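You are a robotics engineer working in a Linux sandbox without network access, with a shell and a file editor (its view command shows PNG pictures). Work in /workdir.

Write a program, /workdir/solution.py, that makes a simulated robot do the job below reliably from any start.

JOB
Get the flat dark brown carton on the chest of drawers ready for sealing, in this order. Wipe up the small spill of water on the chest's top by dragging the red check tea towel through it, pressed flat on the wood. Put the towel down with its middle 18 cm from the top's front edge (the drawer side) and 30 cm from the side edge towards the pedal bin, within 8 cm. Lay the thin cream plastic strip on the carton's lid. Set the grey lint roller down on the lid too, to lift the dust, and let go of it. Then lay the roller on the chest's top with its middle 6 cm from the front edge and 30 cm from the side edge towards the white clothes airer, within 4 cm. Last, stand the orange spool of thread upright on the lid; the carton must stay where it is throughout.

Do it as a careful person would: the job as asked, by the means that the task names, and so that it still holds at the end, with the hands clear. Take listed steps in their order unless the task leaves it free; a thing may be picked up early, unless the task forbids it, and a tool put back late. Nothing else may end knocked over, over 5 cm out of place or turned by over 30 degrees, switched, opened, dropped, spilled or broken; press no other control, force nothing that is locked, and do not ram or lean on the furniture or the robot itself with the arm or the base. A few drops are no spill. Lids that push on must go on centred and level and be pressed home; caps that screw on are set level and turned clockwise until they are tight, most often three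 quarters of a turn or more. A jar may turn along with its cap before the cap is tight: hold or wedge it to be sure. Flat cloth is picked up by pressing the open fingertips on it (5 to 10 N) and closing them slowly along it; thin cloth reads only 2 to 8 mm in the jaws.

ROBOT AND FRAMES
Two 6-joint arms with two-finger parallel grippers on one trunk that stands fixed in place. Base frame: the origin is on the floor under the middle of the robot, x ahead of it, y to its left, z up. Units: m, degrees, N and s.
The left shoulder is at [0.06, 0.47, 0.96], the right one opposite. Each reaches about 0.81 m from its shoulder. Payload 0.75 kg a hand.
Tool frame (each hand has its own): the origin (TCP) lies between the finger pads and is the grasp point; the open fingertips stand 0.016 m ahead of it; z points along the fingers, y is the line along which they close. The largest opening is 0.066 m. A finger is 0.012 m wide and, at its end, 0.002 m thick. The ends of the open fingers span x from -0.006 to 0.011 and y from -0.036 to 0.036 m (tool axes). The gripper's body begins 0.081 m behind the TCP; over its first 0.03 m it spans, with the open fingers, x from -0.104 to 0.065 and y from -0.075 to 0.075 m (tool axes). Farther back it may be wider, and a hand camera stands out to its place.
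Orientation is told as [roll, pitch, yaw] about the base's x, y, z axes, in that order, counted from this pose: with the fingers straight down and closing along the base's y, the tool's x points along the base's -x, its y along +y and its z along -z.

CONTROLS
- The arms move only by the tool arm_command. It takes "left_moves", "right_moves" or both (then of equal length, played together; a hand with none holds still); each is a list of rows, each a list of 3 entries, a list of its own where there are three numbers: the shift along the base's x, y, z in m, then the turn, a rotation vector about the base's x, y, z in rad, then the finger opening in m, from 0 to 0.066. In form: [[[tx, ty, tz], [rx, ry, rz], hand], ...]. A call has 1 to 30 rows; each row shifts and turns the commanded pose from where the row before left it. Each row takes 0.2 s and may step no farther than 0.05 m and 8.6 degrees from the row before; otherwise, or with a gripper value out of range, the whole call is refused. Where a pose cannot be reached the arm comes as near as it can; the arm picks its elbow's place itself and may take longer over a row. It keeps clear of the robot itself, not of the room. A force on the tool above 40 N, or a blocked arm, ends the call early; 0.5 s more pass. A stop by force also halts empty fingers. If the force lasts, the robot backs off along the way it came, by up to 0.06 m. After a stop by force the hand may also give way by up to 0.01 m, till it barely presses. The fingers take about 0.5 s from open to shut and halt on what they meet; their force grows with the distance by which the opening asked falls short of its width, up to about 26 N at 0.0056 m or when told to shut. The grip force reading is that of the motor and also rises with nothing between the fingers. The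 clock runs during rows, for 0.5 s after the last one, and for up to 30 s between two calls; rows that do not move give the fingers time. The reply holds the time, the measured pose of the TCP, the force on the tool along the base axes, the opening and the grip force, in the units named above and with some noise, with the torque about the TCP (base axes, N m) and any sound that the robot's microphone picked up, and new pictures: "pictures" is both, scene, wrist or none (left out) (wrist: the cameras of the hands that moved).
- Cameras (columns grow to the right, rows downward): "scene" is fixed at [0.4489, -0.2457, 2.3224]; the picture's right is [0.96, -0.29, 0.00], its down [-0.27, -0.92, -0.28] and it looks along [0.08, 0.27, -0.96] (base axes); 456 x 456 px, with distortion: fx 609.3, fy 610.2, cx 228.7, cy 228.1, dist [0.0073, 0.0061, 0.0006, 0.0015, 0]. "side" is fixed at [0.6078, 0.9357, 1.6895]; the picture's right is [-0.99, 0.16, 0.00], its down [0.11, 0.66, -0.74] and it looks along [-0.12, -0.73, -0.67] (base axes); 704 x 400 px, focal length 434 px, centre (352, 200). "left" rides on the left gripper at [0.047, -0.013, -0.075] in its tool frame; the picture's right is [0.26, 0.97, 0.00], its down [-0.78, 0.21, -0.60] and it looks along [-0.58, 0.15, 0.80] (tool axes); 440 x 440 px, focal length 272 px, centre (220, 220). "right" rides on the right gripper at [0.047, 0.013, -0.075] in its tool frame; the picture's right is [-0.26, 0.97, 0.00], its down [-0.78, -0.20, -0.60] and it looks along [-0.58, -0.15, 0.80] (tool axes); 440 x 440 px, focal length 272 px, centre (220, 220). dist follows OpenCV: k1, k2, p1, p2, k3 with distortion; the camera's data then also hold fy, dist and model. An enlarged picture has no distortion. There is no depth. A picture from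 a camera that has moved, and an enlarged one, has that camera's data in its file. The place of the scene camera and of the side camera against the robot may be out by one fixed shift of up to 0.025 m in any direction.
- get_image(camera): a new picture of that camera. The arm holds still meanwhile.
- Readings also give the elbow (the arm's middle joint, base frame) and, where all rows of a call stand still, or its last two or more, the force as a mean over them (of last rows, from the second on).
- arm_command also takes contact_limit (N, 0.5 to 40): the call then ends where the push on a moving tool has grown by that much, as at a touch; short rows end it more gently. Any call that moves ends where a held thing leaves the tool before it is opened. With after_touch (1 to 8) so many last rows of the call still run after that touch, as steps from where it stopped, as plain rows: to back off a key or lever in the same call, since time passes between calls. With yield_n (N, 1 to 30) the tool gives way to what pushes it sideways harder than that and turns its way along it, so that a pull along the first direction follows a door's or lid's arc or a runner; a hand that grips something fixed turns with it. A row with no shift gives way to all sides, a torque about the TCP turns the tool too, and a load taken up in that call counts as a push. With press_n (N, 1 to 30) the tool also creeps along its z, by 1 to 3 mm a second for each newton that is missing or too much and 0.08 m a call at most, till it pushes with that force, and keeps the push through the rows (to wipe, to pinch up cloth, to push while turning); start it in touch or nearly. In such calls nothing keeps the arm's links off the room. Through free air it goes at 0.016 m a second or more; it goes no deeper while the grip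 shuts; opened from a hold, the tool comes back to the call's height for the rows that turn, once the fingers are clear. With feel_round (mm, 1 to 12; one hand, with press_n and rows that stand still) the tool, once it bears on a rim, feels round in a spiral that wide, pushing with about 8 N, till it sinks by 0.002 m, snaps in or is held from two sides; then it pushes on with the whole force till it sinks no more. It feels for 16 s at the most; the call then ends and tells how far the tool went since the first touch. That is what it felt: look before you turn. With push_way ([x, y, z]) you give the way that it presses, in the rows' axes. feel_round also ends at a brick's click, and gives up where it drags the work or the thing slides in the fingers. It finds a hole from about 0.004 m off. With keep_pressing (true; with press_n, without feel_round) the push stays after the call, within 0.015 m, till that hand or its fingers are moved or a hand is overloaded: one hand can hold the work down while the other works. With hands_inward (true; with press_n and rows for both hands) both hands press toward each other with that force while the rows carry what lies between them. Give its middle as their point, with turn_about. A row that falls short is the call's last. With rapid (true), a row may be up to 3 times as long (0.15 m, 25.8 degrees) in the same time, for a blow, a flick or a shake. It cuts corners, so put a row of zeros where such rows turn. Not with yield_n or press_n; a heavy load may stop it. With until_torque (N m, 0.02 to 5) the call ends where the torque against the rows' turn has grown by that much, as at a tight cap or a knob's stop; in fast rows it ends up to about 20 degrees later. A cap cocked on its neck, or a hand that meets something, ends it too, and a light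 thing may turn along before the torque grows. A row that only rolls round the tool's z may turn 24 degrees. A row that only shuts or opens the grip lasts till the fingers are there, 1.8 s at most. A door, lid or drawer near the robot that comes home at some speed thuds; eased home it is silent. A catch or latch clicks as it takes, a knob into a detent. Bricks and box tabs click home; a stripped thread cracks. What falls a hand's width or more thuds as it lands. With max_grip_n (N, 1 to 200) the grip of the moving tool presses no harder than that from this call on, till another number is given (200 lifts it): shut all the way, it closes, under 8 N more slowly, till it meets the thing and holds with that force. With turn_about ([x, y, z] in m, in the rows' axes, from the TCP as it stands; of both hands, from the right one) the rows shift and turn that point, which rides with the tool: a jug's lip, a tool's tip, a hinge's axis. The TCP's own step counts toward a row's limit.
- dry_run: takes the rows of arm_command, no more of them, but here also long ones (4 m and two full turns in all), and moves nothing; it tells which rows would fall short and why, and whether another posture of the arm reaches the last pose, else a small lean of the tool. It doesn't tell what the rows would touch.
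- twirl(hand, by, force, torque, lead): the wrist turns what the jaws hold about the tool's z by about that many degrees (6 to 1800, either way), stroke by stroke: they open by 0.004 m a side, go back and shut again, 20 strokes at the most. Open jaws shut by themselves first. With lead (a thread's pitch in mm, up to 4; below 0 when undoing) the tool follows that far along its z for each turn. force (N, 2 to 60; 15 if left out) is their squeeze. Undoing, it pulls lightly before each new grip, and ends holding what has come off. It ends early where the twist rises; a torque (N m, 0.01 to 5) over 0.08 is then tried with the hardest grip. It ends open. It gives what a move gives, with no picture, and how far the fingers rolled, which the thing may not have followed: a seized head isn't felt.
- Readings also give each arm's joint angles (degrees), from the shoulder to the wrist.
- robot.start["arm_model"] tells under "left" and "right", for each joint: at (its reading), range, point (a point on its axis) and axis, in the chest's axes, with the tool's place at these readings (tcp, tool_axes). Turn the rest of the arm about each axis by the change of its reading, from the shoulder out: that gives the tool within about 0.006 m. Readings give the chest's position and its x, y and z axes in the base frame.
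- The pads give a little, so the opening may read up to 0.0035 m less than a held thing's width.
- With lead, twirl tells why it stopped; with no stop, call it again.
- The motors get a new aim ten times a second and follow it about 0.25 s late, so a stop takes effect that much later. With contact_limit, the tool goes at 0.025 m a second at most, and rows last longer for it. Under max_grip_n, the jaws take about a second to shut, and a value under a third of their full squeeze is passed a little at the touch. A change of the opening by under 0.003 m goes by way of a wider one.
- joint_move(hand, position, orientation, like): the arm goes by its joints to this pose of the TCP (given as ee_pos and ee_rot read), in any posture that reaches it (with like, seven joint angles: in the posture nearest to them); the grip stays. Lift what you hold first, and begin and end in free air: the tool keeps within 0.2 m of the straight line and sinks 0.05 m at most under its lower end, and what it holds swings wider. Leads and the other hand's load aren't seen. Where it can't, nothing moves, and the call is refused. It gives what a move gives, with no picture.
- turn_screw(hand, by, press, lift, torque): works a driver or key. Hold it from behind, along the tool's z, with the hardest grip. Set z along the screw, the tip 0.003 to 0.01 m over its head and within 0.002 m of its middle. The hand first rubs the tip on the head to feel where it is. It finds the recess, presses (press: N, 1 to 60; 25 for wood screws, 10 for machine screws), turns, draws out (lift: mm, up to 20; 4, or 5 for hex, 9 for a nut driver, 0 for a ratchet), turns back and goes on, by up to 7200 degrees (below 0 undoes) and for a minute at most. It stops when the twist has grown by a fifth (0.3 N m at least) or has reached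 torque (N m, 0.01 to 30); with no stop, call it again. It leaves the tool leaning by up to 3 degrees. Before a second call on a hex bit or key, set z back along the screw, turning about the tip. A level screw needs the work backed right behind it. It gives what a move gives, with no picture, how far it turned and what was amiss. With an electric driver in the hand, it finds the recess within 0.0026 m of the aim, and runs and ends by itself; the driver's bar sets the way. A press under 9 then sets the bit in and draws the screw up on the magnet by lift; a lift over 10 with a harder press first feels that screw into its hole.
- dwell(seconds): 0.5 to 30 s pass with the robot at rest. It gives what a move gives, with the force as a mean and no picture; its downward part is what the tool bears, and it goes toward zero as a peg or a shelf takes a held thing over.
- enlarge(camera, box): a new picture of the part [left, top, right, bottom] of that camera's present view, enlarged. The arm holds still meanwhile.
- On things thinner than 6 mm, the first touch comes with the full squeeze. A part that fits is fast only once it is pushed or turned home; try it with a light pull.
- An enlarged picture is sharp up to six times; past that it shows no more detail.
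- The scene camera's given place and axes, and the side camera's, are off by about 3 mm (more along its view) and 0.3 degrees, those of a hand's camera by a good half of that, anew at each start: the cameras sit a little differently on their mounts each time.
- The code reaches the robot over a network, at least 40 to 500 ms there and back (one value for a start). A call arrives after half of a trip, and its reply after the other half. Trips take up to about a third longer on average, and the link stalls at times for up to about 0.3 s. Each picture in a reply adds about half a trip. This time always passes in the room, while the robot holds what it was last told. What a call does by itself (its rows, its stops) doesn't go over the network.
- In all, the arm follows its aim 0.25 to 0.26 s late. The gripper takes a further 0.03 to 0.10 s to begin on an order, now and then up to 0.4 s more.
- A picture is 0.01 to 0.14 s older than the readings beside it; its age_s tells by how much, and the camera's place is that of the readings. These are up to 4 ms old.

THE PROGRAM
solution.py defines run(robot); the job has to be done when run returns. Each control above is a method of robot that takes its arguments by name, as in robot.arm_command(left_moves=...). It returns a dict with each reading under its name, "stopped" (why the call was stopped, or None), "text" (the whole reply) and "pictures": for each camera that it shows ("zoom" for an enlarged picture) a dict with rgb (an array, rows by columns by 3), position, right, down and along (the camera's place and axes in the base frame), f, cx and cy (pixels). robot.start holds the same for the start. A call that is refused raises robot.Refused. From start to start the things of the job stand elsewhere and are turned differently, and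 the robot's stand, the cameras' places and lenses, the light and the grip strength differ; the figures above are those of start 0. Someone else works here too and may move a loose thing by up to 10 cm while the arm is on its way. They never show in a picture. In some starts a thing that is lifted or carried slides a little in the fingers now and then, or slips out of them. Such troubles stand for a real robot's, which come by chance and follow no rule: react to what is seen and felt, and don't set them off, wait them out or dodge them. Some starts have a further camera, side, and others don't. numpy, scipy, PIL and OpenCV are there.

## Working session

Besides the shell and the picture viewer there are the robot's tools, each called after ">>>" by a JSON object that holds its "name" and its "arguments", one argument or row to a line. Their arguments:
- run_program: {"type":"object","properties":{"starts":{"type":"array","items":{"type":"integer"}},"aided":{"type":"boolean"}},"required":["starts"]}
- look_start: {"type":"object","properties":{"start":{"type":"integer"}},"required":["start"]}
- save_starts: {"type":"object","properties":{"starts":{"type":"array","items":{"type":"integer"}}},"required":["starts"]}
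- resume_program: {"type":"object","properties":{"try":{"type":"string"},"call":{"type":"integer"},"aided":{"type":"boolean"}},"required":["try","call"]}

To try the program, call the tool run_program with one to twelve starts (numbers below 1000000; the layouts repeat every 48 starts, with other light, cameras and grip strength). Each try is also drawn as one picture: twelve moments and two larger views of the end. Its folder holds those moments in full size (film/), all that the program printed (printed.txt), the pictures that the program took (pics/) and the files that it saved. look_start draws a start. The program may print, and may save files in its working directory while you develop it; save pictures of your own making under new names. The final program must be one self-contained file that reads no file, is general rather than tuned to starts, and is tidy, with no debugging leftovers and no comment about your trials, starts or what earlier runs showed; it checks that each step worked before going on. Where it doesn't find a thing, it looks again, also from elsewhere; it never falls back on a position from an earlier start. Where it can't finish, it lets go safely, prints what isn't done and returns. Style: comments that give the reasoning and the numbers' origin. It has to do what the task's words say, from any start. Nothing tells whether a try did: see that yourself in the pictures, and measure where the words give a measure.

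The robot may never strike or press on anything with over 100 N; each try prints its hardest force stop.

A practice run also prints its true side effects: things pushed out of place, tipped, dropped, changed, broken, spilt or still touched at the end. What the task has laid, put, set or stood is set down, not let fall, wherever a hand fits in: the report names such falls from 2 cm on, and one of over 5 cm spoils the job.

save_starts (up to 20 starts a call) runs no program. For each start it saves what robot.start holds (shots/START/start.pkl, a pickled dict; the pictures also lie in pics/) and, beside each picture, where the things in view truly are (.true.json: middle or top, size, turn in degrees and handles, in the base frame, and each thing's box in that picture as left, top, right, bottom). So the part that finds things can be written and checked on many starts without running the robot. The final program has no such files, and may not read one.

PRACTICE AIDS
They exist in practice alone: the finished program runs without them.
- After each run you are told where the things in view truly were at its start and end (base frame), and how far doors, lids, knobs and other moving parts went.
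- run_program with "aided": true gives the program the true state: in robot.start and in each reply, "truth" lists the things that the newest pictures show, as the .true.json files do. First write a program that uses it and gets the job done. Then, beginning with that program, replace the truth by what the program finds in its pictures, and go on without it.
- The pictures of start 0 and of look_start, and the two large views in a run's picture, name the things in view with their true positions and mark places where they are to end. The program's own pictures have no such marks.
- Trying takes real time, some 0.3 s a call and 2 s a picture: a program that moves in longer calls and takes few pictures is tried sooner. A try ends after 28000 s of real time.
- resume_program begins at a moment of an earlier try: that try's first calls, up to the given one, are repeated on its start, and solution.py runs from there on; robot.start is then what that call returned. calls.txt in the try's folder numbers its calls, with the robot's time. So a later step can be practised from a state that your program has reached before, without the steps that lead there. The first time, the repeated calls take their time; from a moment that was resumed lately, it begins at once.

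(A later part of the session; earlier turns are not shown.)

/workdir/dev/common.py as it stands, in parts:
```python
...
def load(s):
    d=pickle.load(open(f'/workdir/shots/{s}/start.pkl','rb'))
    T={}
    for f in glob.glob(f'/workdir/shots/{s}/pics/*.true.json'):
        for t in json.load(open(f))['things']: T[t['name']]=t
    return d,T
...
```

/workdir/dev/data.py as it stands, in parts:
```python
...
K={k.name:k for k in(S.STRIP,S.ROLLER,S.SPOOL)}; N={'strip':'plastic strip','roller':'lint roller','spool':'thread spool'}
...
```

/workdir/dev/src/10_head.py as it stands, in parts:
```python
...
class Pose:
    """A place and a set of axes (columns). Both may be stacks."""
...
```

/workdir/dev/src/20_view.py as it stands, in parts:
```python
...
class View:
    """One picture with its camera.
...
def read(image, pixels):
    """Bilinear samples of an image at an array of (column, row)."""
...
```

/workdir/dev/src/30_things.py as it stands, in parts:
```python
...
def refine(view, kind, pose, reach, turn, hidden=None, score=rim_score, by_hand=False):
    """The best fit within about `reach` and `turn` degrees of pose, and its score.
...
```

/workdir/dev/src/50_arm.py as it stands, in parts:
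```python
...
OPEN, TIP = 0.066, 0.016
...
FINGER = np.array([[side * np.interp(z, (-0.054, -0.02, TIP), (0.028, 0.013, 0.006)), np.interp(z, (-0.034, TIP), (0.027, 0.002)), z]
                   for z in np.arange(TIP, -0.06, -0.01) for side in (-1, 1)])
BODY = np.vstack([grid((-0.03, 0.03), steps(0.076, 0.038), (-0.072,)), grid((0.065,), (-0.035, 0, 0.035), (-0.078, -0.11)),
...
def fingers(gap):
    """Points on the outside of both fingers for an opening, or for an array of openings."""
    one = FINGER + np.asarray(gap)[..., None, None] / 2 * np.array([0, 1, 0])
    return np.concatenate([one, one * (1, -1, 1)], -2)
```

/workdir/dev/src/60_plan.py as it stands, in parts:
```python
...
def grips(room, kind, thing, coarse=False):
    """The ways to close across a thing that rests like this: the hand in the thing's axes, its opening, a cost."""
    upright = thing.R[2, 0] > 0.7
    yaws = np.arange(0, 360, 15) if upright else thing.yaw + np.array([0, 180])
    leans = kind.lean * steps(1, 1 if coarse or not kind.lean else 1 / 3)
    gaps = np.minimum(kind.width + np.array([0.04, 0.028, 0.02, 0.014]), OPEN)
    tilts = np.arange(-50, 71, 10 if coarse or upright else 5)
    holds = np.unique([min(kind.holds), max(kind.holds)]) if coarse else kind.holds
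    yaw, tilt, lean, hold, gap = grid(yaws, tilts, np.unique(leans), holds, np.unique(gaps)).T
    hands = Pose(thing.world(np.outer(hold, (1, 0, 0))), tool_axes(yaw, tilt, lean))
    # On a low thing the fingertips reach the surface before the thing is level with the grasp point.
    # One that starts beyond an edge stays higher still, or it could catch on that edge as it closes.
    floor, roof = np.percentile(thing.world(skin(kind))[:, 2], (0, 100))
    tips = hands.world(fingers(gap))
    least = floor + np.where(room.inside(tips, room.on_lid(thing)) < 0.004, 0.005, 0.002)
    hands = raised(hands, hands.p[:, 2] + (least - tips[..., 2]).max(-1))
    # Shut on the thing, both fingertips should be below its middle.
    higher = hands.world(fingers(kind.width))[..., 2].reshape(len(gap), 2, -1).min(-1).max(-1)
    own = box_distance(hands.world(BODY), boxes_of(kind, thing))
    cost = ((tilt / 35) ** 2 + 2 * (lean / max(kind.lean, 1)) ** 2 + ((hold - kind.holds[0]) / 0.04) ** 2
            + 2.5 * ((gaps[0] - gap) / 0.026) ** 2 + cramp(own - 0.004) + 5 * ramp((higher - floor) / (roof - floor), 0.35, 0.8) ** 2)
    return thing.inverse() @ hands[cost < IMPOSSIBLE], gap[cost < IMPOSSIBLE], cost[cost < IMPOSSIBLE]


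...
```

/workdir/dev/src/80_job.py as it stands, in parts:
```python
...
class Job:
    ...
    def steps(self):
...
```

```bash
cd /workdir/dev; cat src/80_job.py; cat tail_dev.py; cat build.py; ps aux | grep mkset | head
```

```text
# ------------------------------------------------------------------ the job
TRIES = 7        # for each step, relays and second looks included
WET = 0.015      # water is duller than this even under glare; the wood's own grain is not


@dataclass
class Load:
    """A thing in a hand."""
    arm: Arm
    kind: Kind
    held: Pose        # of the thing in the tool's axes
    home: Pose        # where it was taken from
    plan: Plan

    @property
    def gripped(self):
        return abs(self.arm.gap - self.kind.width) < 0.008


@dataclass
class Step:
    name: str
    attempt: Callable     # tells whether it went all the way
    miss: Callable        # how far the result is from being right; 0 or less if it is
    lasts: bool           # whether the result must still hold at the end
    done: bool = False
    tries: int = 0


class Job:
    def __init__(self, robot):
        self.arms = {side: Arm(robot, side) for side in SHOULDER}
        self.eyes = Eyes(robot, self.arms)
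        self.load = self.spill = self.doubted = None

    @property
    def room(self):
        return self.eyes.room

    def ready(self, side):
        """The arm, with the other one out of its way."""
        for other in self.arms.values():
            if other.side != side:
                other.park()
        return self.arms[side]

    def look_at(self, place):
        """Takes the nearer hand to where its camera sees a place on the top."""
        point = self.room.at(place)
        arm = self.ready(min(self.room.sides, key=lambda side: np.linalg.norm(point - SHOULDER[side])))
        arm.travel(plan_look(arm.side, point))
        return arm

    def prepare(self):
        """Calibrates both arms while the towel is still flat. An arm that is too far off to manage that is not used."""
        eyes = self.eyes
        eyes.survey()
        middle = self.room.at(eyes.towel_middle())
        for side in sorted(SHOULDER, key=lambda side: np.linalg.norm(middle - SHOULDER[side])):
            for _ in range(3):
                if not eyes.calibrate(self.ready(side)):
                    eyes.survey()
                elif self.arms[side].white is not None:
                    self.room.sides.append(side)
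                    break
        if not self.room.sides:
            raise GiveUp("neither hand's camera can make out the towel")

    # ---- the towel
    def drag(self, side, stations):
        """Pinches the towel at the first station and drags it through the others, pressed on the wood."""
        dbg('drag', self, side, stations)  #DBG
        arm, start = self.ready(side), stations[0]
        pattern = Pattern(self.eyes.scene, self.room.sheet, self.room.towel)
        arm.travel(start.shifted(0.04 * away(start)), opening=0.06)
        if not pattern.unmoved(self.eyes.overview()):
            raise Hitch("the towel has been moved")
        down = dict(push_way=[0, 0, -1])
        for force in (7, 9):
            arm.settle(start.shifted(0.02 * UP), 0.006, tries=2, speed=0.08, opening=0.06)
            arm.follow(start.shifted(0.001 * UP), speed=0.04)
            arm.follow(pause=5, press_n=force, **down)
            arm.follow(pause=12, opening=0.0, press_n=force, **down)
            # A fold reads 0.002 m, empty jaws 0.0003. Unpinched, the cloth still follows the pressing tips.
            dbg('pinch', arm)  #DBG
            if arm.gap > 0.001 or force == 9:
                break
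            arm.settle(start.shifted(0.025 * UP), 0.012, tries=2, speed=0.08)
        for station in stations[1:]:
            for _ in range(2):
                if not arm.follow(station.shifted((arm.pose.p[2] - station.p[2]) * UP), speed=0.05, press_n=5, **down):
                    break
            dbg('station', self, arm)  #DBG
        arm.follow(arm.pose.shifted(0.012 * UP))
        arm.follow(pause=4, opening=0.045)
        arm.settle(arm.pose.shifted(0.03 * UP), 0.015, tries=2, speed=0.08)

    def drag_by_best(self, spots, cost, course):
        """Drags the towel by the cheapest of the spots from which a hand can follow course(spot)."""
        plans = []
        for _ in range(8):
            spot = spots[np.argmin(cost)]
            strain, side, stations = plan_drag(self.room, *course(spot))
            plans.append((strain + cost.min(), side, stations))
            cost = cost + IMPOSSIBLE * (np.linalg.norm(spots - spot, axis=1) < 0.02)
        strain, side, stations = min(plans, key=lambda plan: plan[0])
        if strain > IMPOSSIBLE:
            raise GiveUp("no hand can drag the towel there")
        self.drag(side, stations)

    def inside_hems(self, by):
        sheet = self.room.sheet
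        return sheet.flat[ndimage.distance_transform_edt(self.room.towel) * sheet.cell > by]

    def find_spill(self):
        """The cells of the spill and how dull it is; the hand cameras look if the scene camera shows none."""
        eyes = self.eyes
        wet = eyes.wet(eyes.scene)
        for left in (0, 0.2, -0.2):
            if wet.max() <= WET:
                arm = self.look_at((0.1, left))
                view = arm.look()
                wet = eyes.wet(view, finger_mask(view, arm))
        if wet.max() <= WET:
            raise GiveUp("the spill is not to be seen")
        labels = ndimage.label(wet > wet.max() / 2)[0]
        return labels == labels.flat[np.argmax(wet)], wet.max()

    def wipe(self):
        room = self.room
        self.spill = self.spill or self.find_spill()
        spill, middle = room.sheet.flat[self.spill[0]].mean(0), self.eyes.towel_middle()
        dbg('spill', spill, self.spill[1], self.spill[0].sum())  #DBG

        def course(corner):
            # The strokes cover the spill's length; then the corner goes back, to bare the spill and the roller's goal.
            places = np.array([corner] + [spill + (0, left) for left in (0.005, 0.025, -0.025, 0.01)] + [spill + (0.085, 0)])
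            # A sheet dragged at r from its middle turns by r x d / (r^2 + g^2), g being 0.155 m for this towel.
            r, d = corner - middle, places - corner
            return places, np.degrees((r[0] * d[:, 1] - r[1] * d[:, 0]) / (r @ r + 0.155 ** 2))

        # Led by a corner, the towel swings round and spares the things along the front edge. The
        # corner is the one near the spill and far from the roller, pressed 0.04 m inside its hems.
        spots = self.inside_hems(0.04)
        cost = 150 * np.linalg.norm(spots - spill, axis=1) - 200 * np.linalg.norm(spots - middle, axis=1)
        if ROLLER in room.things:
            cost -= 30 * np.linalg.norm(spots - room.chest.local(room.things[ROLLER].p)[:2], axis=1)
        self.drag_by_best(spots, cost - cost.min(), course)
        return True

    def still_wet(self):
        """The share of the spill that is left, beyond a few drops."""
        patch, dull = self.spill
        left = self.eyes.wet(self.eyes.scene)[patch]
        dbg('left', left.max(), np.mean(left > dull / 2), np.mean(self.room.towel[patch]))  #DBG
        return np.mean(left > max(dull / 2, WET)) - 0.05

    def towel_miss(self):
        """The middle of the towel's outline is found to about 0.01 m."""
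        return np.linalg.norm(self.eyes.towel_middle() - TOWEL_GOAL) - (TOWEL_WITHIN - 0.012)

    def put_towel(self):
        """Pulls the towel nearer to its place, if the wiping did not leave it there."""
        if self.towel_miss() > 0:
            middle = self.eyes.towel_middle()
            # It is aimed 0.025 m behind the goal, to keep it off the things along the front edge.
            way = TOWEL_GOAL + (0.025, 0) - middle
            # Pulled on the line through its middle it does not turn. The cloth ahead of the pinch
            # rucks up rather than pushes, so well inside the hem it leaves the roller alone.
            spots = self.inside_hems(0.05)
            cost = 100 * np.linalg.norm(spots - middle - 0.04 * unit(way), axis=1)
            self.drag_by_best(spots, cost, lambda spot: ([spot, spot + way], [0, 0]))
        return True

    # ---- the other things
    def locate(self, kind):
        """The thing's pose. If the scene camera missed it, it looks again, and then the hands go and look."""
        things = self.room.things
        if kind not in things:
            self.eyes.survey()
        for place in ((0.06, -0.3), (0.06, -0.1), (0.25, -0.26), (0.06, 0.2), (0.2, -0.05)):
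            if kind in things or self.eyes.find_by_hand(self.look_at(place), kind):
                return things[kind]
        raise GiveUp(f"the {kind.name} is not to be seen")

    def approach(self, arm, kind, plan):
        """Takes the open hand down round the thing, looking again at each stage. Returns the thing's pose."""
        thing = self.room.things[kind]
        # If the hand's camera doubted this very pose and the scene camera has found it again, it stands.
        sure = self.doubted is not None and np.linalg.norm(self.doubted.p - thing.p) < 0.006
        for distance in (HOVER, 0.045, 0.018):
            hand = thing @ plan.grip
            stage = hand.shifted(distance * away(hand))
            if distance == HOVER:
                arm.travel(stage, opening=OPEN)
            else:
                arm.settle(stage, 0.004, tries=3, speed=0.06)
            seen = close_look(arm, kind, thing, 0.009 if distance == HOVER else 0.003)
            dbg('hover', self, arm, kind, thing, seen, distance)  #DBG
            if seen is not None:
                thing = seen
            elif not sure:
                self.doubted = self.room.things[kind]
                raise Hitch(f"the {kind.name} is not where it was")
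            if distance == HOVER:
                hand = thing @ plan.grip
                arm.follow(hand.shifted(0.075 * away(hand)), opening=plan.gap, pause=2)
        arm.settle(thing @ plan.grip, 0.003, tries=3, speed=0.06)
        dbg('at', self, arm, kind, thing @ plan.grip)  #DBG
        return thing

    def pick(self, arm, kind, plan):
        """Takes the thing and lifts it."""
        thing = self.approach(arm, kind, plan)
        arm.follow(pause=5, opening=max(kind.width - 0.008, 0))
        arm.follow(pause=1, opening=0.0)
        self.load = Load(arm, kind, arm.pose.inverse() @ thing, thing, plan)
        dbg('closed', self, arm, kind)  #DBG
        self.check_grip()
        hand = thing @ plan.grip
        arm.follow(hand.shifted(0.035 * UP), speed=0.06)
        self.check_grip()
        arm.settle(lifted(arm.side, hand, thing, kind, plan.height), 0.012, tries=3, speed=0.12)

    def check_grip(self):
        if not self.load.gripped:
            dbg('lost', self.load.arm)  #DBG
            raise Hitch(f"the {self.load.kind.name} is not in the hand")

    def set_down(self, target):
        """Carries the load over the target and lowers it there in stages, so that the joints' friction is mended on the way."""
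        load = self.load
        arm, hand = load.arm, target @ load.held.inverse()
        self.check_grip()
        arm.reach(lifted(arm.side, hand, target, load.kind, load.plan.height))
        dbg('over', self, arm, load)  #DBG
        for height, within, tries in ((0.025, 0.004, 2), (0.009, 0.003, 2), (0, 0.003, 1)):
            self.check_grip()
            arm.settle(hand.shifted(height * UP), within, tries, speed=0.07)
        dbg('down', self, arm, load.kind, hand)  #DBG
        self.check_grip()
        self.room.things[load.kind] = target
        self.release()

    def release(self):
        """Opens slowly and draws the hand away. The jaws widen only as it rises, lest a fingertip drag the carton."""
        arm, gap = self.load.arm, self.load.plan.gap
        arm.opening = max(arm.gap - 0.006, 0)
        arm.follow(pause=4, opening=min(arm.gap + 0.008, OPEN))
        self.load = None
        start = arm.pose
        arm.follow(start.shifted(0.014 * UP), speed=0.02, opening=max(gap, arm.opening))
        arm.follow(start.shifted(0.014 * UP + 0.06 * away(start)), speed=0.08)

    def let_go(self):
        """After a trouble: a thing that is still held goes back to where it came from, and the jaws open."""
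        if self.load is not None and self.load.gripped:
            self.set_down(self.load.home)
        elif self.load is not None:
            self.release()

    def move(self, kind, spots):
        """Takes the thing to one of spots(), or else to a place on the top from which a new grasp can.

        Tells whether it went the whole way.
        """
        room = self.room
        self.locate(kind)
        final = spots()
        plan, direct = plan_move(room, kind, final), True
        if plan is None or plan.cost > final.cost.min() + 22:
            relay = plan_move(room, kind, with_sequel(room, kind, room.relay_spots(kind), final, IMPOSSIBLE))
            # The second grasp has its own risk, which is taken as a cost of 6.
            if relay is not None and (plan is None or relay.cost + 6 < plan.cost):
                plan, direct = relay, False
        if plan is None:
            raise GiveUp(f"no hand can take the {kind.name} from where it is to its place")
        dbg('plan', self, kind, plan, direct)  #DBG
        self.pick(self.ready(plan.side), kind, plan)
        self.set_down(plan.target)
        return direct

    def roller_spots(self):
        """On the lid, preferably where one grasp can take the roller on to its goal."""
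        return with_sequel(self.room, ROLLER, self.room.lid_spots(ROLLER), self.room.goal_spots(), 40)

    def strip_spots(self):
        """The strip leaves the roller the part of the lid that the roller will need."""
        spots, later = self.room.lid_spots(STRIP), self.roller_spots()
        plan = plan_move(self.room, ROLLER, later) if ROLLER in self.room.things else None
        roller = plan.target if plan else later.poses[np.argmin(later.cost)]
        near = box_distance(spots.poses.world(skin(STRIP)), boxes_of(ROLLER, roller))
        return spots.plus(np.minimum(2 * cramp(near, 0.035), 30))

    def lid_miss(self, kind):
        """How far the thing is from resting as it should, 0.005 m inside the lid's edges."""
        pose = self.locate(kind)
        upright = pose.R[2, 0] > 0.7
        return 0.005 - self.room.margin(kind, pose, True) if self.room.on_lid(pose) and upright == (kind is SPOOL) else 1

    def roller_miss(self):
        """The roller's middle is found to a few millimetres; 0.01 m of the tolerance is left for that."""
        pose = self.locate(ROLLER)
        return np.linalg.norm((pose.p - self.room.at(ROLLER_GOAL))[:2]) - (ROLLER_WITHIN - 0.01) + self.room.on_lid(pose)

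    def steps(self):
        return [Step("wipe up the spill", self.wipe, self.still_wet, False),
                Step("put the towel in its place", self.put_towel, self.towel_miss, True),
                Step("lay the strip on the lid", lambda: self.move(STRIP, self.strip_spots), lambda: self.lid_miss(STRIP), True),
                Step("set the roller on the lid", lambda: self.move(ROLLER, self.roller_spots), lambda: self.lid_miss(ROLLER), False),
                Step("lay the roller in its place", lambda: self.move(ROLLER, lambda: self.room.goal_spots()), self.roller_miss, True),
                Step("stand the spool on the lid", lambda: self.move(SPOOL, lambda: self.room.lid_spots(SPOOL)),
                     lambda: self.lid_miss(SPOOL), True)]

    def work(self, step):
        """Makes one attempt at a step, takes the hands away and looks whether it worked."""
        step.tries += 1
        if step.tries > TRIES:
            raise GiveUp(f"{TRIES} attempts to {step.name} did not work")
        try:
            went = step.attempt()
        except Hitch as hitch:
            print(f"Looking again: {hitch}.")
            dbg('HITCH', hitch)  #DBG
            self.let_go()
            went = False
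        if not (went and all(arm.parked for arm in self.arms.values())):
            self.eyes.survey()
        step.done = went and step.miss() <= 0
        dbg('done' if step.done else 'again', step.name)  #DBG


def run(robot):
    job = Job(robot)
    todo = job.steps()
    todo = dbg('steps', todo) or todo  #DBG
    try:
        job.prepare()
        carton = job.room.carton
        while not all(step.done for step in todo):
            job.work(next(step for step in todo if not step.done))
            # Before the last step and after it, what was done earlier is checked again.
            for step in todo[:-1] if all(step.done for step in todo[:-1]) else ():
                step.done = not step.lasts or step.miss() < 0.01
        for arm in job.arms.values():
            arm.park()
    except (GiveUp, robot.Refused) as trouble:
        print(f"Stopped: {trouble}. Not done: {'; '.join(step.name for step in todo if not step.done)}.")
        with suppress(GiveUp, robot.Refused):
            job.let_go()
            for arm in job.arms.values():
                arm.park()
    else:
        moved = np.linalg.norm(job.room.carton.p - carton.p)
        print("All done." if moved < 0.015 else f"All steps are done, but the carton has moved by {moved:.3f} m.")
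# ---- development only
import pickle, time, traceback
class Rec:
    log=[]; T={}; n=0; t0=time.time(); clock=0
    def __init__(s,r): s.r=r; s.start=r.start; s.Refused=r.Refused; s.note('start',{},r.start)
    def note(s,name,kw,r):
        for t in r.get('truth',[]): Rec.T[t['name']]=t
        Rec.clock=r.get('clock',Rec.clock)
        if r.get('pictures'): Rec.log.append((name,Rec.n,dict(Rec.T),r)); Rec.last=r['pictures']
    def __getattr__(s,name):
        def f(**kw):
            r=getattr(s.r,name)(**kw); Rec.n+=1; s.note(name,kw,r); return r
        return f
NAMES={'strip':'plastic strip','roller':'lint roller','spool':'thread spool','carton':'brown carton'}
ST={}
def say(*a):
    with open('log.txt','a') as f: print(f'{Rec.n:3d} {Rec.clock:5.1f}',*a,file=f)
def mm(v): return '['+' '.join(f'{x*1000:.0f}' for x in v)+']'
def tshift():
    c=Rec.T.get('chest of drawers top'); return ST['room'].chest.p-(np.array(c['top'])-[0.223,0,0]) if c else None
def terr(kind,pose):
    t=Rec.T.get(NAMES[kind.name])
    if t is None or pose is None or 'room' not in ST or tshift() is None: return ''
    a=(pose.yaw-t['yaw']+90)%180-90
    return f"err{mm(pose.p-tshift()-t['centre'])}"+(f' {a:.0f}deg' if kind is not SPOOL else '')+f" tilt{t['tilt']}"
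def tuv(name):
    t=Rec.T.get(name); c=Rec.T.get('chest of drawers top')
    return '' if not t or not c else mm(np.array(t['centre'])-np.array(c['top'])+[0.223,0,0])+f"y{t.get('yaw','')} t{t.get('tilt','')}"
def inhand(arm):
    k=ST.get('kind')
    if k is None or tshift() is None or NAMES[k.name] not in Rec.T: return ''
    t=Rec.T[NAMES[k.name]]; d=arm.pose.local(np.array(t['centre'])+tshift())
    c=Rec.T.get('brown carton'); cm=np.linalg.norm(np.array(c['centre'])-ST.setdefault('c0',np.array(c['centre']))) if c else 0
    return (f"IN{mm(d)}t{t['tilt']}y{t['yaw']:.0f}" if np.linalg.norm(d)<0.15 else '')+(f' CARTON{cm*1000:.0f}' if cm>0.0015 else '')
def dbg(tag,*a):
    if tag=='move':
        arm,goal,n,opt=a; r=arm.reply; h=arm.side
        e='' if goal is None else f"e{mm(arm.pose.p-goal.p)} {Rotation.from_matrix(arm.pose.R@goal.R.T).magnitude()*57.3:.1f}d"
        say('    mv',h[0],n,mm(ST['room'].chest.local(arm.pose.p)) if 'room' in ST else '',e,'F',np.round(r[h+'_wrist_force']).astype(int).tolist(),'g',r[h+'_finger_gap'],f'r{Posture(h,arm.reading).reach:.3f}',opt.get('press_n',''),opt.get('contact_limit',''),inhand(arm),('STOP '+r['stopped']) if r['stopped'] else '')
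    elif tag=='find':
        e,k,p,s,sh=a; ST['room']=e.room; say('  find',k.name,f'{s:.2f}/{sh:.2f}',terr(k,p))
    elif tag=='survey':
        e=a[0]; ST['room']=e.room; say('survey towel',mm(e.towel_middle()),'true',tuv('red check tea towel'),'carton',terr(BOX,e.room.carton),tuv('brown carton'),*[f'| {k} {tuv(NAMES[k])}' for k in('strip','roller','spool')],f'real{time.time()-Rec.t0:.0f}')
        Rec.log.append(('survey',Rec.n,dict(Rec.T),dict(chest=(e.room.chest.p,e.room.chest.R),move=e.move.p,white=e.white)))
    elif tag=='sight': arm,x,m=a; say('  sight',arm.side,np.degrees(x[:3]).round(1),mm(x[3:]),f'{m:.2f}'); Rec.log.append(('sight',Rec.n,dict(Rec.T),dict(side=arm.side,errors=arm.errors,reply=arm.reply,shift=tshift())))
    elif tag=='calibrated': say('  cal',(a[0].errors*[1,.6,.6,3,2,2.5,15,15,4]).round(1).tolist(),'shift',mm(tshift()) if tshift() is not None else '')
    elif tag=='plan':
        j,k,p,d=a; ST['kind']=k; r=j.room; h=r.things[k]@p.grip; g=p.target@p.grip
        say('plan',k.name,p.side,'' if d else 'RELAY',f"c{p.cost:.0f} g{p.gap*1000:.0f} x{p.grip.p[0]*1000:.0f} t{np.degrees(np.arccos(-h.R[2,2])):.0f} l{abs(np.degrees(np.arcsin(h.R[2,1]))):.0f} r{Posture(p.side,h).reach:.2f}/{Posture(p.side,g).reach:.2f} >{mm(r.chest.local(p.target.p))} y{p.target.yaw:.0f}")
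    elif tag=='hover':
        j,arm,k,old,new,d=a; s,b,dd=ST['close']; new=new or old; say('  hover',k.name,f'{d*1000:.0f}',f'{s:.2f}',f'({b-s:+.2f}@{dd*1000:.0f})' if b>s+0.03 else '','moved',mm(new.p-old.p),terr(k,new))
        Rec.log.append(('hover',Rec.n,dict(Rec.T),dict(kind=k.name,side=arm.side,errors=arm.errors,reply=dict(arm.reply,pictures=Rec.last),old=(old.p,old.R),shift=tshift(),dist=d)))
    elif tag in('at','down'): j,arm,k,h=a; say(' ',tag,'off(tool)',mm(h.local(arm.pose.p)),tuv(NAMES[k.name]))
    elif tag=='closed': j,arm,k=a; say('  closed',arm.gap,tuv(NAMES[k.name]))
    elif tag=='steps': return a[0][SKIP:UPTO]
    elif tag=='station':
        j,arm=a
        if TRACE: j.eyes.overview(); say('  station',tuv('red check tea towel'),'roller',tuv('lint roller'),'strip',tuv('plastic strip'))
    elif tag=='over':
        j,arm,l=a; arm.look(); say('  over',inhand(arm),'held',mm(l.held.p))
        Rec.log.append(('over',Rec.n,dict(Rec.T),dict(kind=l.kind.name,side=arm.side,errors=arm.errors,reply=dict(arm.reply,pictures=Rec.last),held=(l.held.p,l.held.R),shift=tshift())))
    elif tag=='close': ST['close']=a
    elif tag=='pinch': say('  pinch',a[0].gap)
    elif tag=='lost': say('  LOST',a[0].reply['stopped'])
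    elif tag=='drag': j,side,st=a; say('drag',side,*[f"{mm(j.room.chest.local(s.p)[:2])}y{heading(s.R[:,1])-90:.0f}t{np.degrees(np.arccos(-s.R[2,2])):.0f}r{Posture(side,s).reach:.2f}" for s in st])
    else: say(tag,*a)
TRACE=UPTO<=2
_run=run
def run(robot):
    try: _run(Rec(robot))
    except Exception: say(traceback.format_exc()); print(traceback.format_exc()[-600:])
    finally: pickle.dump(Rec.log,open('log.pkl','wb')); say(f'end real{time.time()-Rec.t0:.0f} cpu{time.process_time():.0f}')
"""Concatenates src/ into a program. build.py dev|final [out]"""
import sys,glob,re
def text(dev):
    t=''.join(open(f).read() for f in sorted(glob.glob('/workdir/dev/src/*.py')))
    if not dev: t=''.join(l for l in t.splitlines(True) if '#DBG' not in l)
    return t
def module():
    import types; m=types.ModuleType('S'); sys.modules['S']=m; m.dbg=lambda *a,**k:None; exec(compile(text(True),'S','exec'),m.__dict__); open('/workdir/dev/S','w').write(text(True)); return m
if __name__=='__main__':
    dev=sys.argv[1]!='final'; t=text(dev); a=sys.argv[2:]+[None]*3
    if dev: t+=f'\nSKIP,UPTO={a[0] or 0},{a[1] or 6}\n'+open('/workdir/dev/tail_dev.py').read()+(open('/workdir/dev/'+a[2]).read() if a[2] else '')
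    open('/workdir/solution.py','w').write(t)
agent     5599  0.0  0.0   4320  2636 ?        S    03:23   0:00 grep mkset
```

```bash
cd /workdir/dev; cat mkset.py; cat t_plan.py; cat t_dbg.py; cat data.py; cat lg.sh
```

```text
"labelled candidates: (kind, label, cam, picture, move, pose, hidden, colour score, tag)"
from data import *; from v_hover import hovers
out=[]; rng=np.random.default_rng(1)
def true_pose(k,T,shift):
    t=T[N[k.name]]; c=np.array(t['centre'])+shift
    if k is S.SPOOL: return k.resting(0 if t['tilt']<45 else 1,c[0],c[1],c[2]-(0.0215 if t['tilt']<45 else 0.014),0)
    return S.flat(*c,t['yaw'])
for run,log in logs(*sys.argv[2:]):
    seen=set(); white=None
    for n,T,sc,zs,r in surveys(log):
        ch=S.Pose(*r['chest']); move=S.flat(*r['move'],0); shift=ch.p-(np.array(T['chest of drawers top']['top'])-[0.223,0,0])
        e=S.Eyes(None,{}); e.room=room=S.Room(ch); c=T['brown carton']; room.carton=S.flat(*(np.array(c['centre'])+shift),c['yaw'])
        room.things={k:true_pose(k,T,shift) for k in K.values()}; places=e.places(); white=r['white']
        for z in zs:
            v=S.View(z,move); px=v.pixels(places); inview=np.all((px>40)&(px<416),1)
            for k in K.values():
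                p=room.things[k]; off=np.linalg.norm((places-p.p)[:,:2],axis=1)
                key=(k.name,tuple(np.round(p.p/0.02)),tuple(np.round(v.camera.R[:,2]*50)),round(z['cx']/60),round(z['cy']/60),round(z['f']/300))
                if key in seen: continue
                seen.add(key)
                if np.linalg.norm(v.pixels(p.p)-228)<50 and (k is S.SPOOL)==(z['f']>4000):
                    q,s=e.seek(v,k,white,places[off<0.025])
                    if q is not None: out.append((k.name,1,'zoom',z,move,q,e.hiding(v,k,room.on_lid(q)),s,f'{run} {n}'))
                if (k is S.SPOOL)==(z['f']>4000) or k is S.SPOOL and rng.random()<0.3:
                    mask=np.any([S.covers(v,p.world(part.corners)) for part in k.parts],0)
                    q,s=e.seek(v,k,white,places[inview&(off>0.03)],S.grow(mask,4))
                    if q is not None and s>0.1: out.append((k.name,0,'zoom',z,move,q,e.hiding(v,k,room.on_lid(q))|S.grow(mask,4),s,f'{run} {n}'))
    print(run,len(out),flush=True)
    for j,(run_,n,T,r,arm,k,old) in enumerate(hovers([run])):
        v=arm.view(); m=S.finger_mask(v,arm); pic=r['reply']['pictures'][arm.side]; mv=arm.pose@arm.reading.inverse()
        p=true_pose(k,T,r['shift']); tag=f"{run} {n} {r['dist']}"
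        if np.linalg.norm(p.p-old.p)>0.022: continue
        out.append((k.name,1,'hover',pic,mv,old,m,r['dist'],tag))
        for j in range(2):
            a=rng.uniform(0,6.28); L=rng.uniform(0.025,0.07)
            out.append((k.name,0,'hover',pic,mv,old.twisted(np.r_[0,0,np.radians(rng.uniform(-5,5)),L*np.cos(a),L*np.sin(a),0]),m,r['dist'],tag))
pickle.dump([(a,b,c,d,(m.p,m.R),(q.p,q.R),np.packbits(h),s,t) for a,b,c,d,m,q,h,s,t in out],open(sys.argv[1],'wb'))
from common import *; import build,time,sys; S=build.module()
def room_of(T,O=None):
    O0=np.array(T['chest of drawers top']['top'])-[0.223,0,0]; sh=np.zeros(3) if O is None else np.r_[O,0.95]-O0; r=S.Room(S.flat(*(O0+sh),0)); r.sides=['left','right']
    P=lambda n:S.flat(*(T[n]['centre']+sh),T[n]['yaw'])
    r.carton=P('brown carton'); r.things={S.STRIP:P('plastic strip'),S.ROLLER:P('lint roller'),S.SPOOL:S.SPOOL.resting(0,*(T['thread spool']['centre']+sh)[:2],0.95,0)}
    f=r.sheet.flat; r.towel=(f[...,0]>0.085)&(f[...,0]<0.385)&(f[...,1]>-0.07)&(f[...,1]<0.35)
    return r
def say(r,k,p):
    h=r.things[k]@p.grip; g=p.target@p.grip; z=h.R[:,2]; t=r.chest.local(p.target.p)
    return f"{k.name[:3]} {p.side[0]} c{p.cost:.0f} g{p.gap*1000:.0f} x{p.grip.p[0]*1000:.0f} t{np.degrees(np.arccos(-z[2]))*np.sign(-h.R[2,0]+1e-9):.0f} l{abs(np.degrees(np.arcsin(h.R[2,1]))):.0f} r{S.Posture(p.side,h).reach*100:.0f}/{S.Posture(p.side,g).reach*100:.0f}"+(f" >{t[0]*100:.0f},{t[1]*100:.0f},{p.target.yaw:.0f}" if VERB else '')
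VERB=False
def simulate(r,skip=2):
    o=[]
    class E: room=r
    j=S.Job.__new__(S.Job); j.eyes=E; j.ready=lambda s:None
    def pick(arm,k,p): o.append(say(r,k,p)); j.k=k
    def down(t): r.things[j.k]=t
    j.pick,j.set_down=pick,down
    try:
        for st in j.steps()[skip:]:
            for n in range(4):
                if st.attempt(): break
                o[-1]='RELAY '+o[-1]
    except S.GiveUp as e: o.append('FAIL '+str(e))
    return o
if __name__=='__main__':
  for a in (range(36) if len(sys.argv)<2 else sys.argv[1:]):
    a=str(a).split(','); s=int(a[0]); d,T=load(s); t=time.time(); r=room_of(T,list(map(float,a[1:])) or None)
    print(s,' '.join(f'{x:.2f}' for x in r.chest.p[:2]),' | '.join(simulate(r)),f'{time.time()-t:.0f}s',flush=True)
from t_plan import *
import t_plan; t_plan.VERB=True
def put(r,k,u,v,z,yaw): r.things[k]=S.flat(*r.at((u/1000,v/1000),0.95+z/1000),yaw)
d,T=load(12); r=room_of(T); put(r,S.STRIP,192,-268,81,135); put(r,S.ROLLER,70,225,25.5,95)
fin=S.with_sequel(r,S.ROLLER,r.lid_spots(S.ROLLER),r.goal_spots(),40)
thing=r.things[S.ROLLER]
park=S.Pose(np.array([0.1,0.19,1.15]),S.tool_axes(-80,0))
for yaw,tilt in((95,-50),(275,50)):
  for lean in(-8,8):
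    h=S.raised(S.Pose(thing.world(np.array([0.06,0,0])),S.tool_axes(yaw,tilt,lean)),S.TRAVEL)
    way,c=S.glide('left',park,h,12); P=S.Posture('left',way)
    print(yaw,tilt,lean,round(c,1),h.p.round(2)); 
    print('  bend',S.angle_about(P.wrist_hinge,P.forearm,P.fingers).round()); print('  twist',S.angle_about(P.forearm,P.hinge,P.wrist_hinge).round()); print('  roll',S.angle_about(P.fingers,P.wrist_hinge,P.jaws).round())
print(d['arm_model']['left'] if 'arm_model' in d else d.keys())
from common import *; import sys,build; S=build.module()
K={k.name:k for k in(S.STRIP,S.ROLLER,S.SPOOL)}; N={'strip':'plastic strip','roller':'lint roller','spool':'thread spool'}
def logs(*pats):
    for p in pats:
        for f in sorted(glob.glob(f'/workdir/runs/{p}*/log.pkl')): yield f.split('/')[3],pickle.load(open(f,'rb'))
def surveys(log):
    "(call, truth, scene picture, zooms, survey info)"
    sc=None; z=[]
    for name,n,T,r in log:
        if name=='get_image' and 'scene' in r['pictures']: sc=r['pictures']['scene']; z=[]
        elif name=='enlarge': z.append(r['pictures']['zoom'])
        elif name=='survey': yield n,T,sc,z,r
#!/bin/bash
# brief log of a run
grep -v -e "   mv " -e "  sight" -e " done " /workdir/runs/$1/log.txt | sed -e 's/survey towel.*| strip/sv strip/' -e 's/ real[0-9]*$//' | awk '$3=="find"{next} {print}' | cut -c1-${2:-170}
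```

```bash
cd /workdir/dev; ./lg.sh 014_start21 200 | sed -n 1,60p; grep -n "STOP" /workdir/runs/014_start21/log.txt | head
```

```text
  6   6.0 sv strip [25 -240 6]y90.0 t0 | roller [64 320 26]y99.0 t0 | spool [13 -362 21]y148.0 t0
 16  26.1   cal [-0.3, 0.1, -0.0, 0.1, 1.7, 4.1, 21.2, 0.5, 1.4] shift [17 -4 0]
 27  40.9   cal [-0.6, -0.1, 0.2, 3.2, 1.1, -1.7, 20.5, -4.9, 0.2] shift [17 -4 0]
 27  40.9 spill [0.05614085 0.00984977] 0.06514034 213
 27  40.9 drag left [176 -56]y-30t40r0.55 [56 15]y-55t20r0.49 [56 35]y-57t20r0.48 [56 -15]y-52t25r0.49 [56 20]y-56t20r0.49 [141 10]y-42t30r0.52
 35  61.9   pinch 0.0026
 49  82.5 sv strip [25 -240 6]y90.0 t0 | roller [64 320 26]y99.0 t0 | spool [13 -362 21]y148.0 t0
 49  82.5 left 0.0 0.0 0.0
 49  82.5 drag left [214 106]y-20t35r0.52 [174 75]y-20t30r0.52
 56 107.5   pinch 0.0034
 66 123.7 sv strip [25 -240 6]y90.0 t0 | roller [64 320 26]y99.0 t0 | spool [13 -362 21]y148.0 t0
 66 123.7 plan strip right  c22 g28 x-72 t55 l8 r0.41/0.56 >[306 -275 81] y45
 69 156.1   hover strip 90 0.67  moved [0 0 0] err[-3 3 0] -0deg tilt0
 69 156.1 HITCH the strip is not where it was
 76 161.1 sv strip [25 -240 6]y90.0 t0 | roller [64 320 26]y99.0 t0 | spool [13 -362 21]y148.0 t0
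 76 161.1 again lay the strip on the lid
 76 161.1 plan strip right  c22 g28 x-71 t55 l4 r0.41/0.56 >[306 -275 81] y45
 79 177.8   hover strip 90 0.76  moved [1 6 -1] err[-2 8 -1] -1deg tilt0
 82 181.7   hover strip 45 0.43 (+0.18@35) moved [0 0 0] err[-2 8 -1] -1deg tilt0
 86 186.3   hover strip 18 0.39  moved [0 0 0] err[-2 8 -1] -1deg tilt0
 89 190.5   at off(tool) [-3 -0 -2] [25 -240 6]y90.0 t0
 91 193.6   closed 0.0126 [27 -240 6]y90.0 t1
 96 200.2   over IN[-25 -6 61]t5y45 held [-27 3 68]
100 205.3   down off(tool) [-1 -1 -0] [308 -285 85]y45.0 t3
109 216.1 sv strip [309 -285 81]y45.0 t0 | roller [64 320 26]y99.0 t0 | spool [17 -371 14]y-178.0 t90
109 216.1 plan roller left  c34 g66 x60 t57 l16 r0.43/0.58 >[111 -274 101] y105
112 230.1   hover roller 90 0.84  moved [2 0 1] err[-2 7 1] 0deg tilt0
115 233.6   hover roller 45 0.97  moved [-1 2 -1] err[-2 8 0] -0deg tilt0
118 236.7   hover roller 18 0.91  moved [5 -2 0] err[3 7 0] 3deg tilt0
121 240.7   at off(tool) [0 1 -2] [64 320 26]y99.0 t0
123 243.8   closed 0.0507 [68 317 26]y98.0 t2
127 252.2   over IN[-37 -4 47]t2y101 held [-30 -0 41]
131 257.0   down off(tool) [-0 0 -0] [109 -283 101]y101.0 t3
140 266.8 sv strip [308 -284 81]y45.0 t0 | roller [109 -283 101]y100.0 t0 | spool [17 -371 14]y-178.0 t90
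140 266.8 plan roller right  c15 g66 x15 t46 l24 r0.52/0.55 >[45 -95 25] y80
143 278.2   hover roller 90 0.80  moved [3 2 -2] err[-1 4 -2] -0deg tilt0
146 281.7   hover roller 45 0.73  moved [0 -2 0] err[-1 1 -2] -0deg tilt0
148 283.8   hover roller 18 0.73  moved [0 -2 1] err[-1 -0 -1] -1deg tilt0
149 285.7   at off(tool) [-0 -1 -0] [109 -283 101]y100.0 t0
151 288.9   closed 0.0509 [111 -282 101]y100.0 t2
155 293.5   over IN[-13 5 -5]t1y80 held [-15 0 -8]
159 299.6   down off(tool) [-2 1 0] [51 -94 26]y81.0 t2
168 312.8 sv strip [308 -284 81]y45.0 t0 | roller [52 -94 26]y81.0 t0 | spool [17 -371 14]y-178.0 t90
168 312.8 end real760 cpu138
89: 85 186.3     mv r 2 [18 -306 45] e[-1 9 17] 2.0d F [1, 2, 2] g 0.028 r0.402   IN[-3 -2 77]t0y90 STOP stopped in row 2 (right hand): the force on the tool passed its limit at 40 N (the readings are from after the stop); the commanded pose is now the measured one
```

```bash
cd /workdir/dev; ./lg.sh 014_start31 200 | sed -n 8,70p; grep -n "STOP" /workdir/runs/014_start31/log.txt | head
```

```text
 49  64.9 left 0.0 0.0 0.0
 49  64.9 plan strip right  c21 g28 x-31 t40 l4 r0.42/0.57 >[177 -215 81] y0
 52  78.2   hover strip 90 0.97  moved [1 -3 1] err[2 -4 1] -0deg tilt0
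 55  81.5   hover strip 45 0.88 (+0.09@14) moved [0 0 0] err[2 -4 1] -0deg tilt0
 55  81.5 HITCH the strip is not where it was
 61  85.7 sv strip [31 -258 6]y77.0 t0 | roller [32 203 26]y-82.0 t0 | spool [40 -370 21]y90.0 t0
 61  85.7 again lay the strip on the lid
 61  85.7 plan strip right  c21 g28 x-31 t40 l4 r0.42/0.57 >[177 -215 81] y0
 64  98.3   hover strip 90 0.97  moved [1 -3 1] err[2 -4 1] -0deg tilt0
 67 101.5   hover strip 45 0.90 (+0.07@13) moved [0 0 0] err[2 -4 1] -0deg tilt0
 69 102.9   hover strip 18 0.87 (+0.06@3) moved [2 4 -1] err[3 -0 0] -1deg tilt0
 70 104.2   at off(tool) [2 -1 -2] [31 -258 6]y77.0 t0
 72 107.1   closed 0.013 [34 -258 7]y77.0 t5
 76 111.4   LOST None
 76 111.4 HITCH the strip is not in the hand
 88 117.8 sv strip [29 -256 6]y79.0 t0 | roller [32 203 26]y-82.0 t0 | spool [40 -370 21]y90.0 t0
 88 117.8 again lay the strip on the lid
 92 117.8 sv strip [29 -256 6]y79.0 t0 | roller [32 203 26]y-82.0 t0 | spool [40 -370 21]y90.0 t0
 92 117.8 plan strip right  c20 g54 x-57 t45 l4 r0.38/0.56 >[179 -212 81] y-0
 95 143.3   hover strip 90 0.99  moved [3 2 0] err[4 1 0] -0deg tilt0
 98 146.6   hover strip 45 0.89  moved [1 4 1] err[5 4 1] -0deg tilt0
101 148.7   hover strip 18 0.87  moved [0 0 -1] err[5 4 -0] -0deg tilt0
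104 151.7   at off(tool) [-4 -3 -2] [29 -256 6]y79.0 t0
106 154.1   closed 0.0001 [34 -257 6]y83.0 t0
106 154.1   LOST None
106 154.1 HITCH the strip is not in the hand
119 162.8 sv strip [34 -257 6]y83.0 t0 | roller [32 203 26]y-82.0 t0 | spool [39 -372 21]y91.0 t0
119 162.8 again lay the strip on the lid
126 162.8 sv strip [34 -257 6]y83.0 t0 | roller [32 203 26]y-82.0 t0 | spool [39 -372 21]y91.0 t0
129 204.0 end real536 cpu93
79: 74 109.9     mv r 5 [29 -286 113] e[1 3 -22] 0.4d F [3, 2, 5] g 0.0 r0.480   IN[46 -1 101]t0y79 CARTON2 STOP stopped in row 5 (right hand): the held thing left the tool; the commanded pose is now the measured one
```

```bash
cd /workdir/dev; cat /workdir/runs/014_start31/printed.txt; sed -n '/^ 9[2-9] /,$p' /workdir/runs/014_start31/log.txt | cut -c1-190 | head -70
```

```text
Looking again: the strip is not where it was.
Looking again: the strip is not in the hand.
Looking again: the strip is not in the hand.
Stopped: no hand can take the strip from where it is to its place. Not done: lay the strip on the lid; set the roller on the lid; lay the roller in its place; stand the spool on the lid.
 92 117.8   find strip 0.55/0.81 err[1 -1 0] 0deg tilt0
 92 117.8 survey towel [228 122] true [218 102 3]y t carton err[2 1 0] 1deg tilt0 [251 -258 37]y179.0 t0 | strip [29 -256 6]y79.0 t0 | roller [32 203 26]y-82.0 t0 | spool [40 -370 21]y90.0 t
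 92 117.8 plan strip right  c20 g54 x-57 t45 l4 r0.38/0.56 >[179 -212 81] y-0
 93 141.6     mv r 7 [-24 -464 175] e[-4 -1 -2] 0.9d F [-8, 0, -3] g 0.0661 r0.418    CARTON2 
 94 143.3     mv r 6 [5 -376 91] e[2 -2 5] 0.5d F [1, -2, 6] g 0.0661 r0.394   IN[-25 5 147]t0y79 CARTON2 
 95 143.3   hover strip 90 0.99  moved [3 2 0] err[4 1 0] -0deg tilt0
 96 145.4     mv r 3 [8 -360 74] e[1 2 -1] 0.4d F [3, -1, 6] g 0.0541 r0.392   IN[-26 4 124]t0y79 CARTON2 
 97 146.6     mv r 3 [12 -342 54] e[-1 -0 -1] 0.5d F [-2, -2, 4] g 0.0541 r0.392   IN[-29 3 96]t0y79 CARTON2 
 98 146.6   hover strip 45 0.89  moved [1 4 1] err[5 4 1] -0deg tilt0
 99 148.0     mv r 3 [15 -320 32] e[-3 -1 -4] 0.9d F [-9, -6, 1] g 0.0541 r0.395   IN[-29 1 65]t0y79 CARTON2 
100 148.7     mv r 1 [18 -318 35] e[-1 1 -1] 0.4d F [-10, -6, -1] g 0.0541 r0.397   IN[-24 3 65]t0y79 CARTON2 
101 148.7   hover strip 18 0.87  moved [0 0 -1] err[5 4 -0] -0deg tilt0
102 150.1     mv r 2 [24 -307 27] e[2 -0 5] 0.9d F [-8, -6, 3] g 0.0539 r0.402   IN[-21 6 51]t0y79 CARTON2 
103 150.9     mv r 1 [25 -306 27] e[3 1 4] 1.0d F [-1, -4, 8] g 0.0539 r0.402   IN[-21 8 50]t0y79 CARTON2 
104 151.7     mv r 1 [25 -306 27] e[3 1 4] 1.0d F [5, 1, 12] g 0.0544 r0.402   IN[-21 8 50]t0y79 CARTON2 
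104 151.7   at off(tool) [-4 -3 -2] [29 -256 6]y79.0 t0
105 153.2     mv r 5 [24 -303 33]  F [4, 3, 16] g 0.0054 r0.402   IN[-13 2 53]t0y83 CARTON2 
106 154.1     mv r 1 [22 -302 33]  F [-4, 1, 13] g 0.0001 r0.402   IN[-13 -1 53]t0y83 CARTON2 
106 154.1   closed 0.0001 [34 -257 6]y83.0 t0
106 154.1   LOST None
106 154.1 HITCH the strip is not in the hand
107 155.7     mv r 4 [21 -302 33]  F [-4, 0, 12] g 0.0084 r0.402   IN[-13 -1 52]t0y83 CARTON2 
108 157.1     mv r 4 [20 -307 27] e[-1 -5 -20] 2.7d F [-8, -4, -2] g 0.0542 r0.404   IN[-22 -3 51]t0y83 CARTON2 
109 158.6     mv r 5 [11 -341 78] e[1 2 -11] 1.7d F [5, 4, -6] g 0.0542 r0.403   IN[-10 -2 113]t0y83 CARTON2 
110 160.4     mv r 6 [-11 -446 189] e[5 1 2] 0.4d F [1, 1, -8] g 0.0542 r0.435    CARTON2 
111 162.8     mv r 7 [-294 -333 211] e[-5 -1 11] 2.2d F [0, -10, -11] g 0.0658 r0.494    CARTON2 
113 162.8   find roller 0.67/0.88 err[1 -3 -1] 1deg tilt0
114 162.8   find spool 0.60/0.81 err[1 -3 0] tilt0
115 162.8   find strip 0.55/0.79 err[1 -1 0] -0deg tilt0
116 162.8   find strip 0.56/0.78 err[2 0 0] 0deg tilt0
117 162.8   find strip 0.55/0.78 err[2 0 0] 0deg tilt0
118 162.8   find strip 0.50/0.67 err[-0 -19 0] -0deg tilt0
119 162.8   find strip 0.28/0.40 err[266 268 0] -14deg tilt0
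119 162.8 survey towel [228 122] true [218 102 3]y t carton err[2 1 0] 0deg tilt0 [251 -258 37]y179.0 t0 | strip [34 -257 6]y83.0 t0 | roller [32 203 26]y-82.0 t0 | spool [39 -372 21]y91.0 t
119 162.8 again lay the strip on the lid
121 162.8   find roller 0.66/0.88 err[1 -2 -1] 1deg tilt0
122 162.8   find spool 0.59/0.81 err[1 -3 0] tilt0
123 162.8   find strip 0.56/0.79 err[2 1 0] -0deg tilt0
124 162.8   find strip 0.55/0.79 err[2 0 0] 0deg tilt0
125 162.8   find strip 0.50/0.67 err[-0 -19 0] 0deg tilt0
126 162.8   find strip 0.30/0.39 err[279 269 0] -20deg tilt0
126 162.8 survey towel [229 122] true [218 102 3]y t carton err[1 1 0] 0deg tilt0 [251 -258 37]y179.0 t0 | strip [34 -257 6]y83.0 t0 | roller [32 203 26]y-82.0 t0 | spool [39 -372 21]y91.0 t
127 181.1     mv r 7 [-33 -363 177] e[-4 -1 -0] 1.0d F [-11, -9, -9] g 0.0658 r0.532    CARTON2 
128 181.1   find strip 0.71/0.87 err[300 328 1] -19deg tilt0
129 204.0     mv r 7 [-282 -326 197] e[7 6 -3] 1.0d F [2, 10, 4] g 0.0658 r0.490    CARTON2 
129 204.0 end real536 cpu93
```

```bash
cd /workdir/dev; cp -r src bak/src_c; python - <<'E'
import re
p='src/50_arm.py'; t=open(p).read()
t=t.replace('''                   for z in np.arange(TIP, -0.06, -0.01) for side in (-1, 1)])''','''                   for z in (TIP, 0.004, -0.008, -0.02, -0.037, -0.054) for side in (-1, 1)])''')
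t=t.replace('''    """Points on the outside of both fingers for an opening, or for an array of openings."""
    one = FINGER + np.asarray(gap)[..., None, None] / 2 * np.array([0, 1, 0])
    return np.concatenate([one, one * (1, -1, 1)], -2)''','''    """Points in five layers through the space that the fingers sweep from an opening (or an array of them)."""
    one = FINGER + np.asarray(gap)[..., None, None] / 2 * np.array([0, 1, 0])
    return np.concatenate([one * (1, share, 1) for share in steps(1, 0.5)], -2)''')
open(p,'w').write(t)
p='src/60_plan.py'; t=open(p).read()
t=t.replace("reshape(len(gap), 2, -1)","reshape(len(gap), 5, -1)")
open(p,'w').write(t)
E
tail -2 /tmp/a.txt; ls -la setA.pkl; timeout 560 python t_plan.py 17 21 31 11 14 35 12
```

```text
014_start26 665
014_start8 744
-rw-r--r-- 1 agent agent 218508827 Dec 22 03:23 setA.pkl
17 0.40 0.15 str l c29 g54 x-70 t55 l0 r51/58 | RELAY rol l c29 g66 x35 t21 l8 r38/55 | rol r c22 g66 x47 t34 l24 r55/53 | rol r c12 g66 x16 t38 l24 r51/57 | spo r c4 g62 x4 t40 l0 r41/51 46s
21 0.40 0.15 str r c20 g34 x-68 t30 l4 r45/57 | rol l c33 g66 x60 t-52 l16 r42/58 | rol r c13 g65 x16 t-42 l24 r53/55 | spo r c3 g62 x4 t40 l0 r37/51 18s
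31 0.40 0.15 str r c18 g42 x-51 t35 l0 r43/57 | RELAY rol l c29 g65 x35 t-17 l16 r43/53 | rol r c24 g66 x60 t50 l0 r55/51 | rol r c18 g65 x65 t50 l24 r53/50 | spo r c4 g62 x4 t40 l0 r38/51 28s
11 0.40 0.05 str r c22 g34 x10 t32 l12 r47/57 | RELAY rol l c19 g66 x20 t31 l8 r48/55 | rol r c14 g65 x16 t38 l24 r56/49 | rol r c6 g66 x19 t34 l16 r51/53 | spo r c2 g62 x4 t30 l0 r35/49 28s
14 0.40 0.15 str r c27 g54 x-75 t37 l12 r43/58 | rol l c32 g66 x64 t-54 l24 r42/57 | rol r c13 g65 x16 t-42 l24 r53/55 | spo r c3 g62 x4 t40 l0 r38/51 32s
35 0.40 0.20 str r c29 g28 x-49 t32 l12 r50/57 | RELAY rol l c27 g65 x51 t-25 l16 r42/52 | rol r c24 g65 x60 t50 l0 r57/52 | rol r c13 g65 x60 t46 l8 r53/54 | spo r c4 g62 x4 t40 l0 r40/53 54s
12 0.35 0.15 str l c20 g54 x73 t55 l0 r43/58 | rol l c27 g66 x60 t50 l0 r39/57 | rol r c13 g65 x16 t38 l24 r51/55 | spo r c2 g62 x4 t20 l0 r39/51 24s
```

```bash
cd /workdir/dev; cat > mkset2.py <<'E'
"refined poses for the labelled sets"
from data import *
def entries(f):
    for a,b,c,pic,m,q,h,s,t in pickle.load(open(f,'rb')):
        v=S.View(pic,S.Pose(*m)); yield K[a],b,c,v,S.Pose(*q),np.unpackbits(h)[:v.shape[0]*v.shape[1]].reshape(v.shape)>0,s,t,pic
if __name__=='__main__':
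    out=[]
    for k,b,c,v,q,h,s,t,pic in entries(sys.argv[1]):
        if c=='zoom': p,sc=S.refine(v,k,q,0.003,1,h,S.edge_score)
        else: p,sc=S.refine(v,k,q,0.009 if s>0.08 or b==0 else 0.006,3,h,S.edge_score,True)
        out.append(((p.p,p.R),sc))
    pickle.dump(out,open(sys.argv[1].replace('.pkl','_r.pkl'),'wb')); print(len(out))
E
(timeout 570 python mkset2.py setA.pkl &  timeout 570 python mkset2.py setB.pkl; wait)
```

```text
416
804
```

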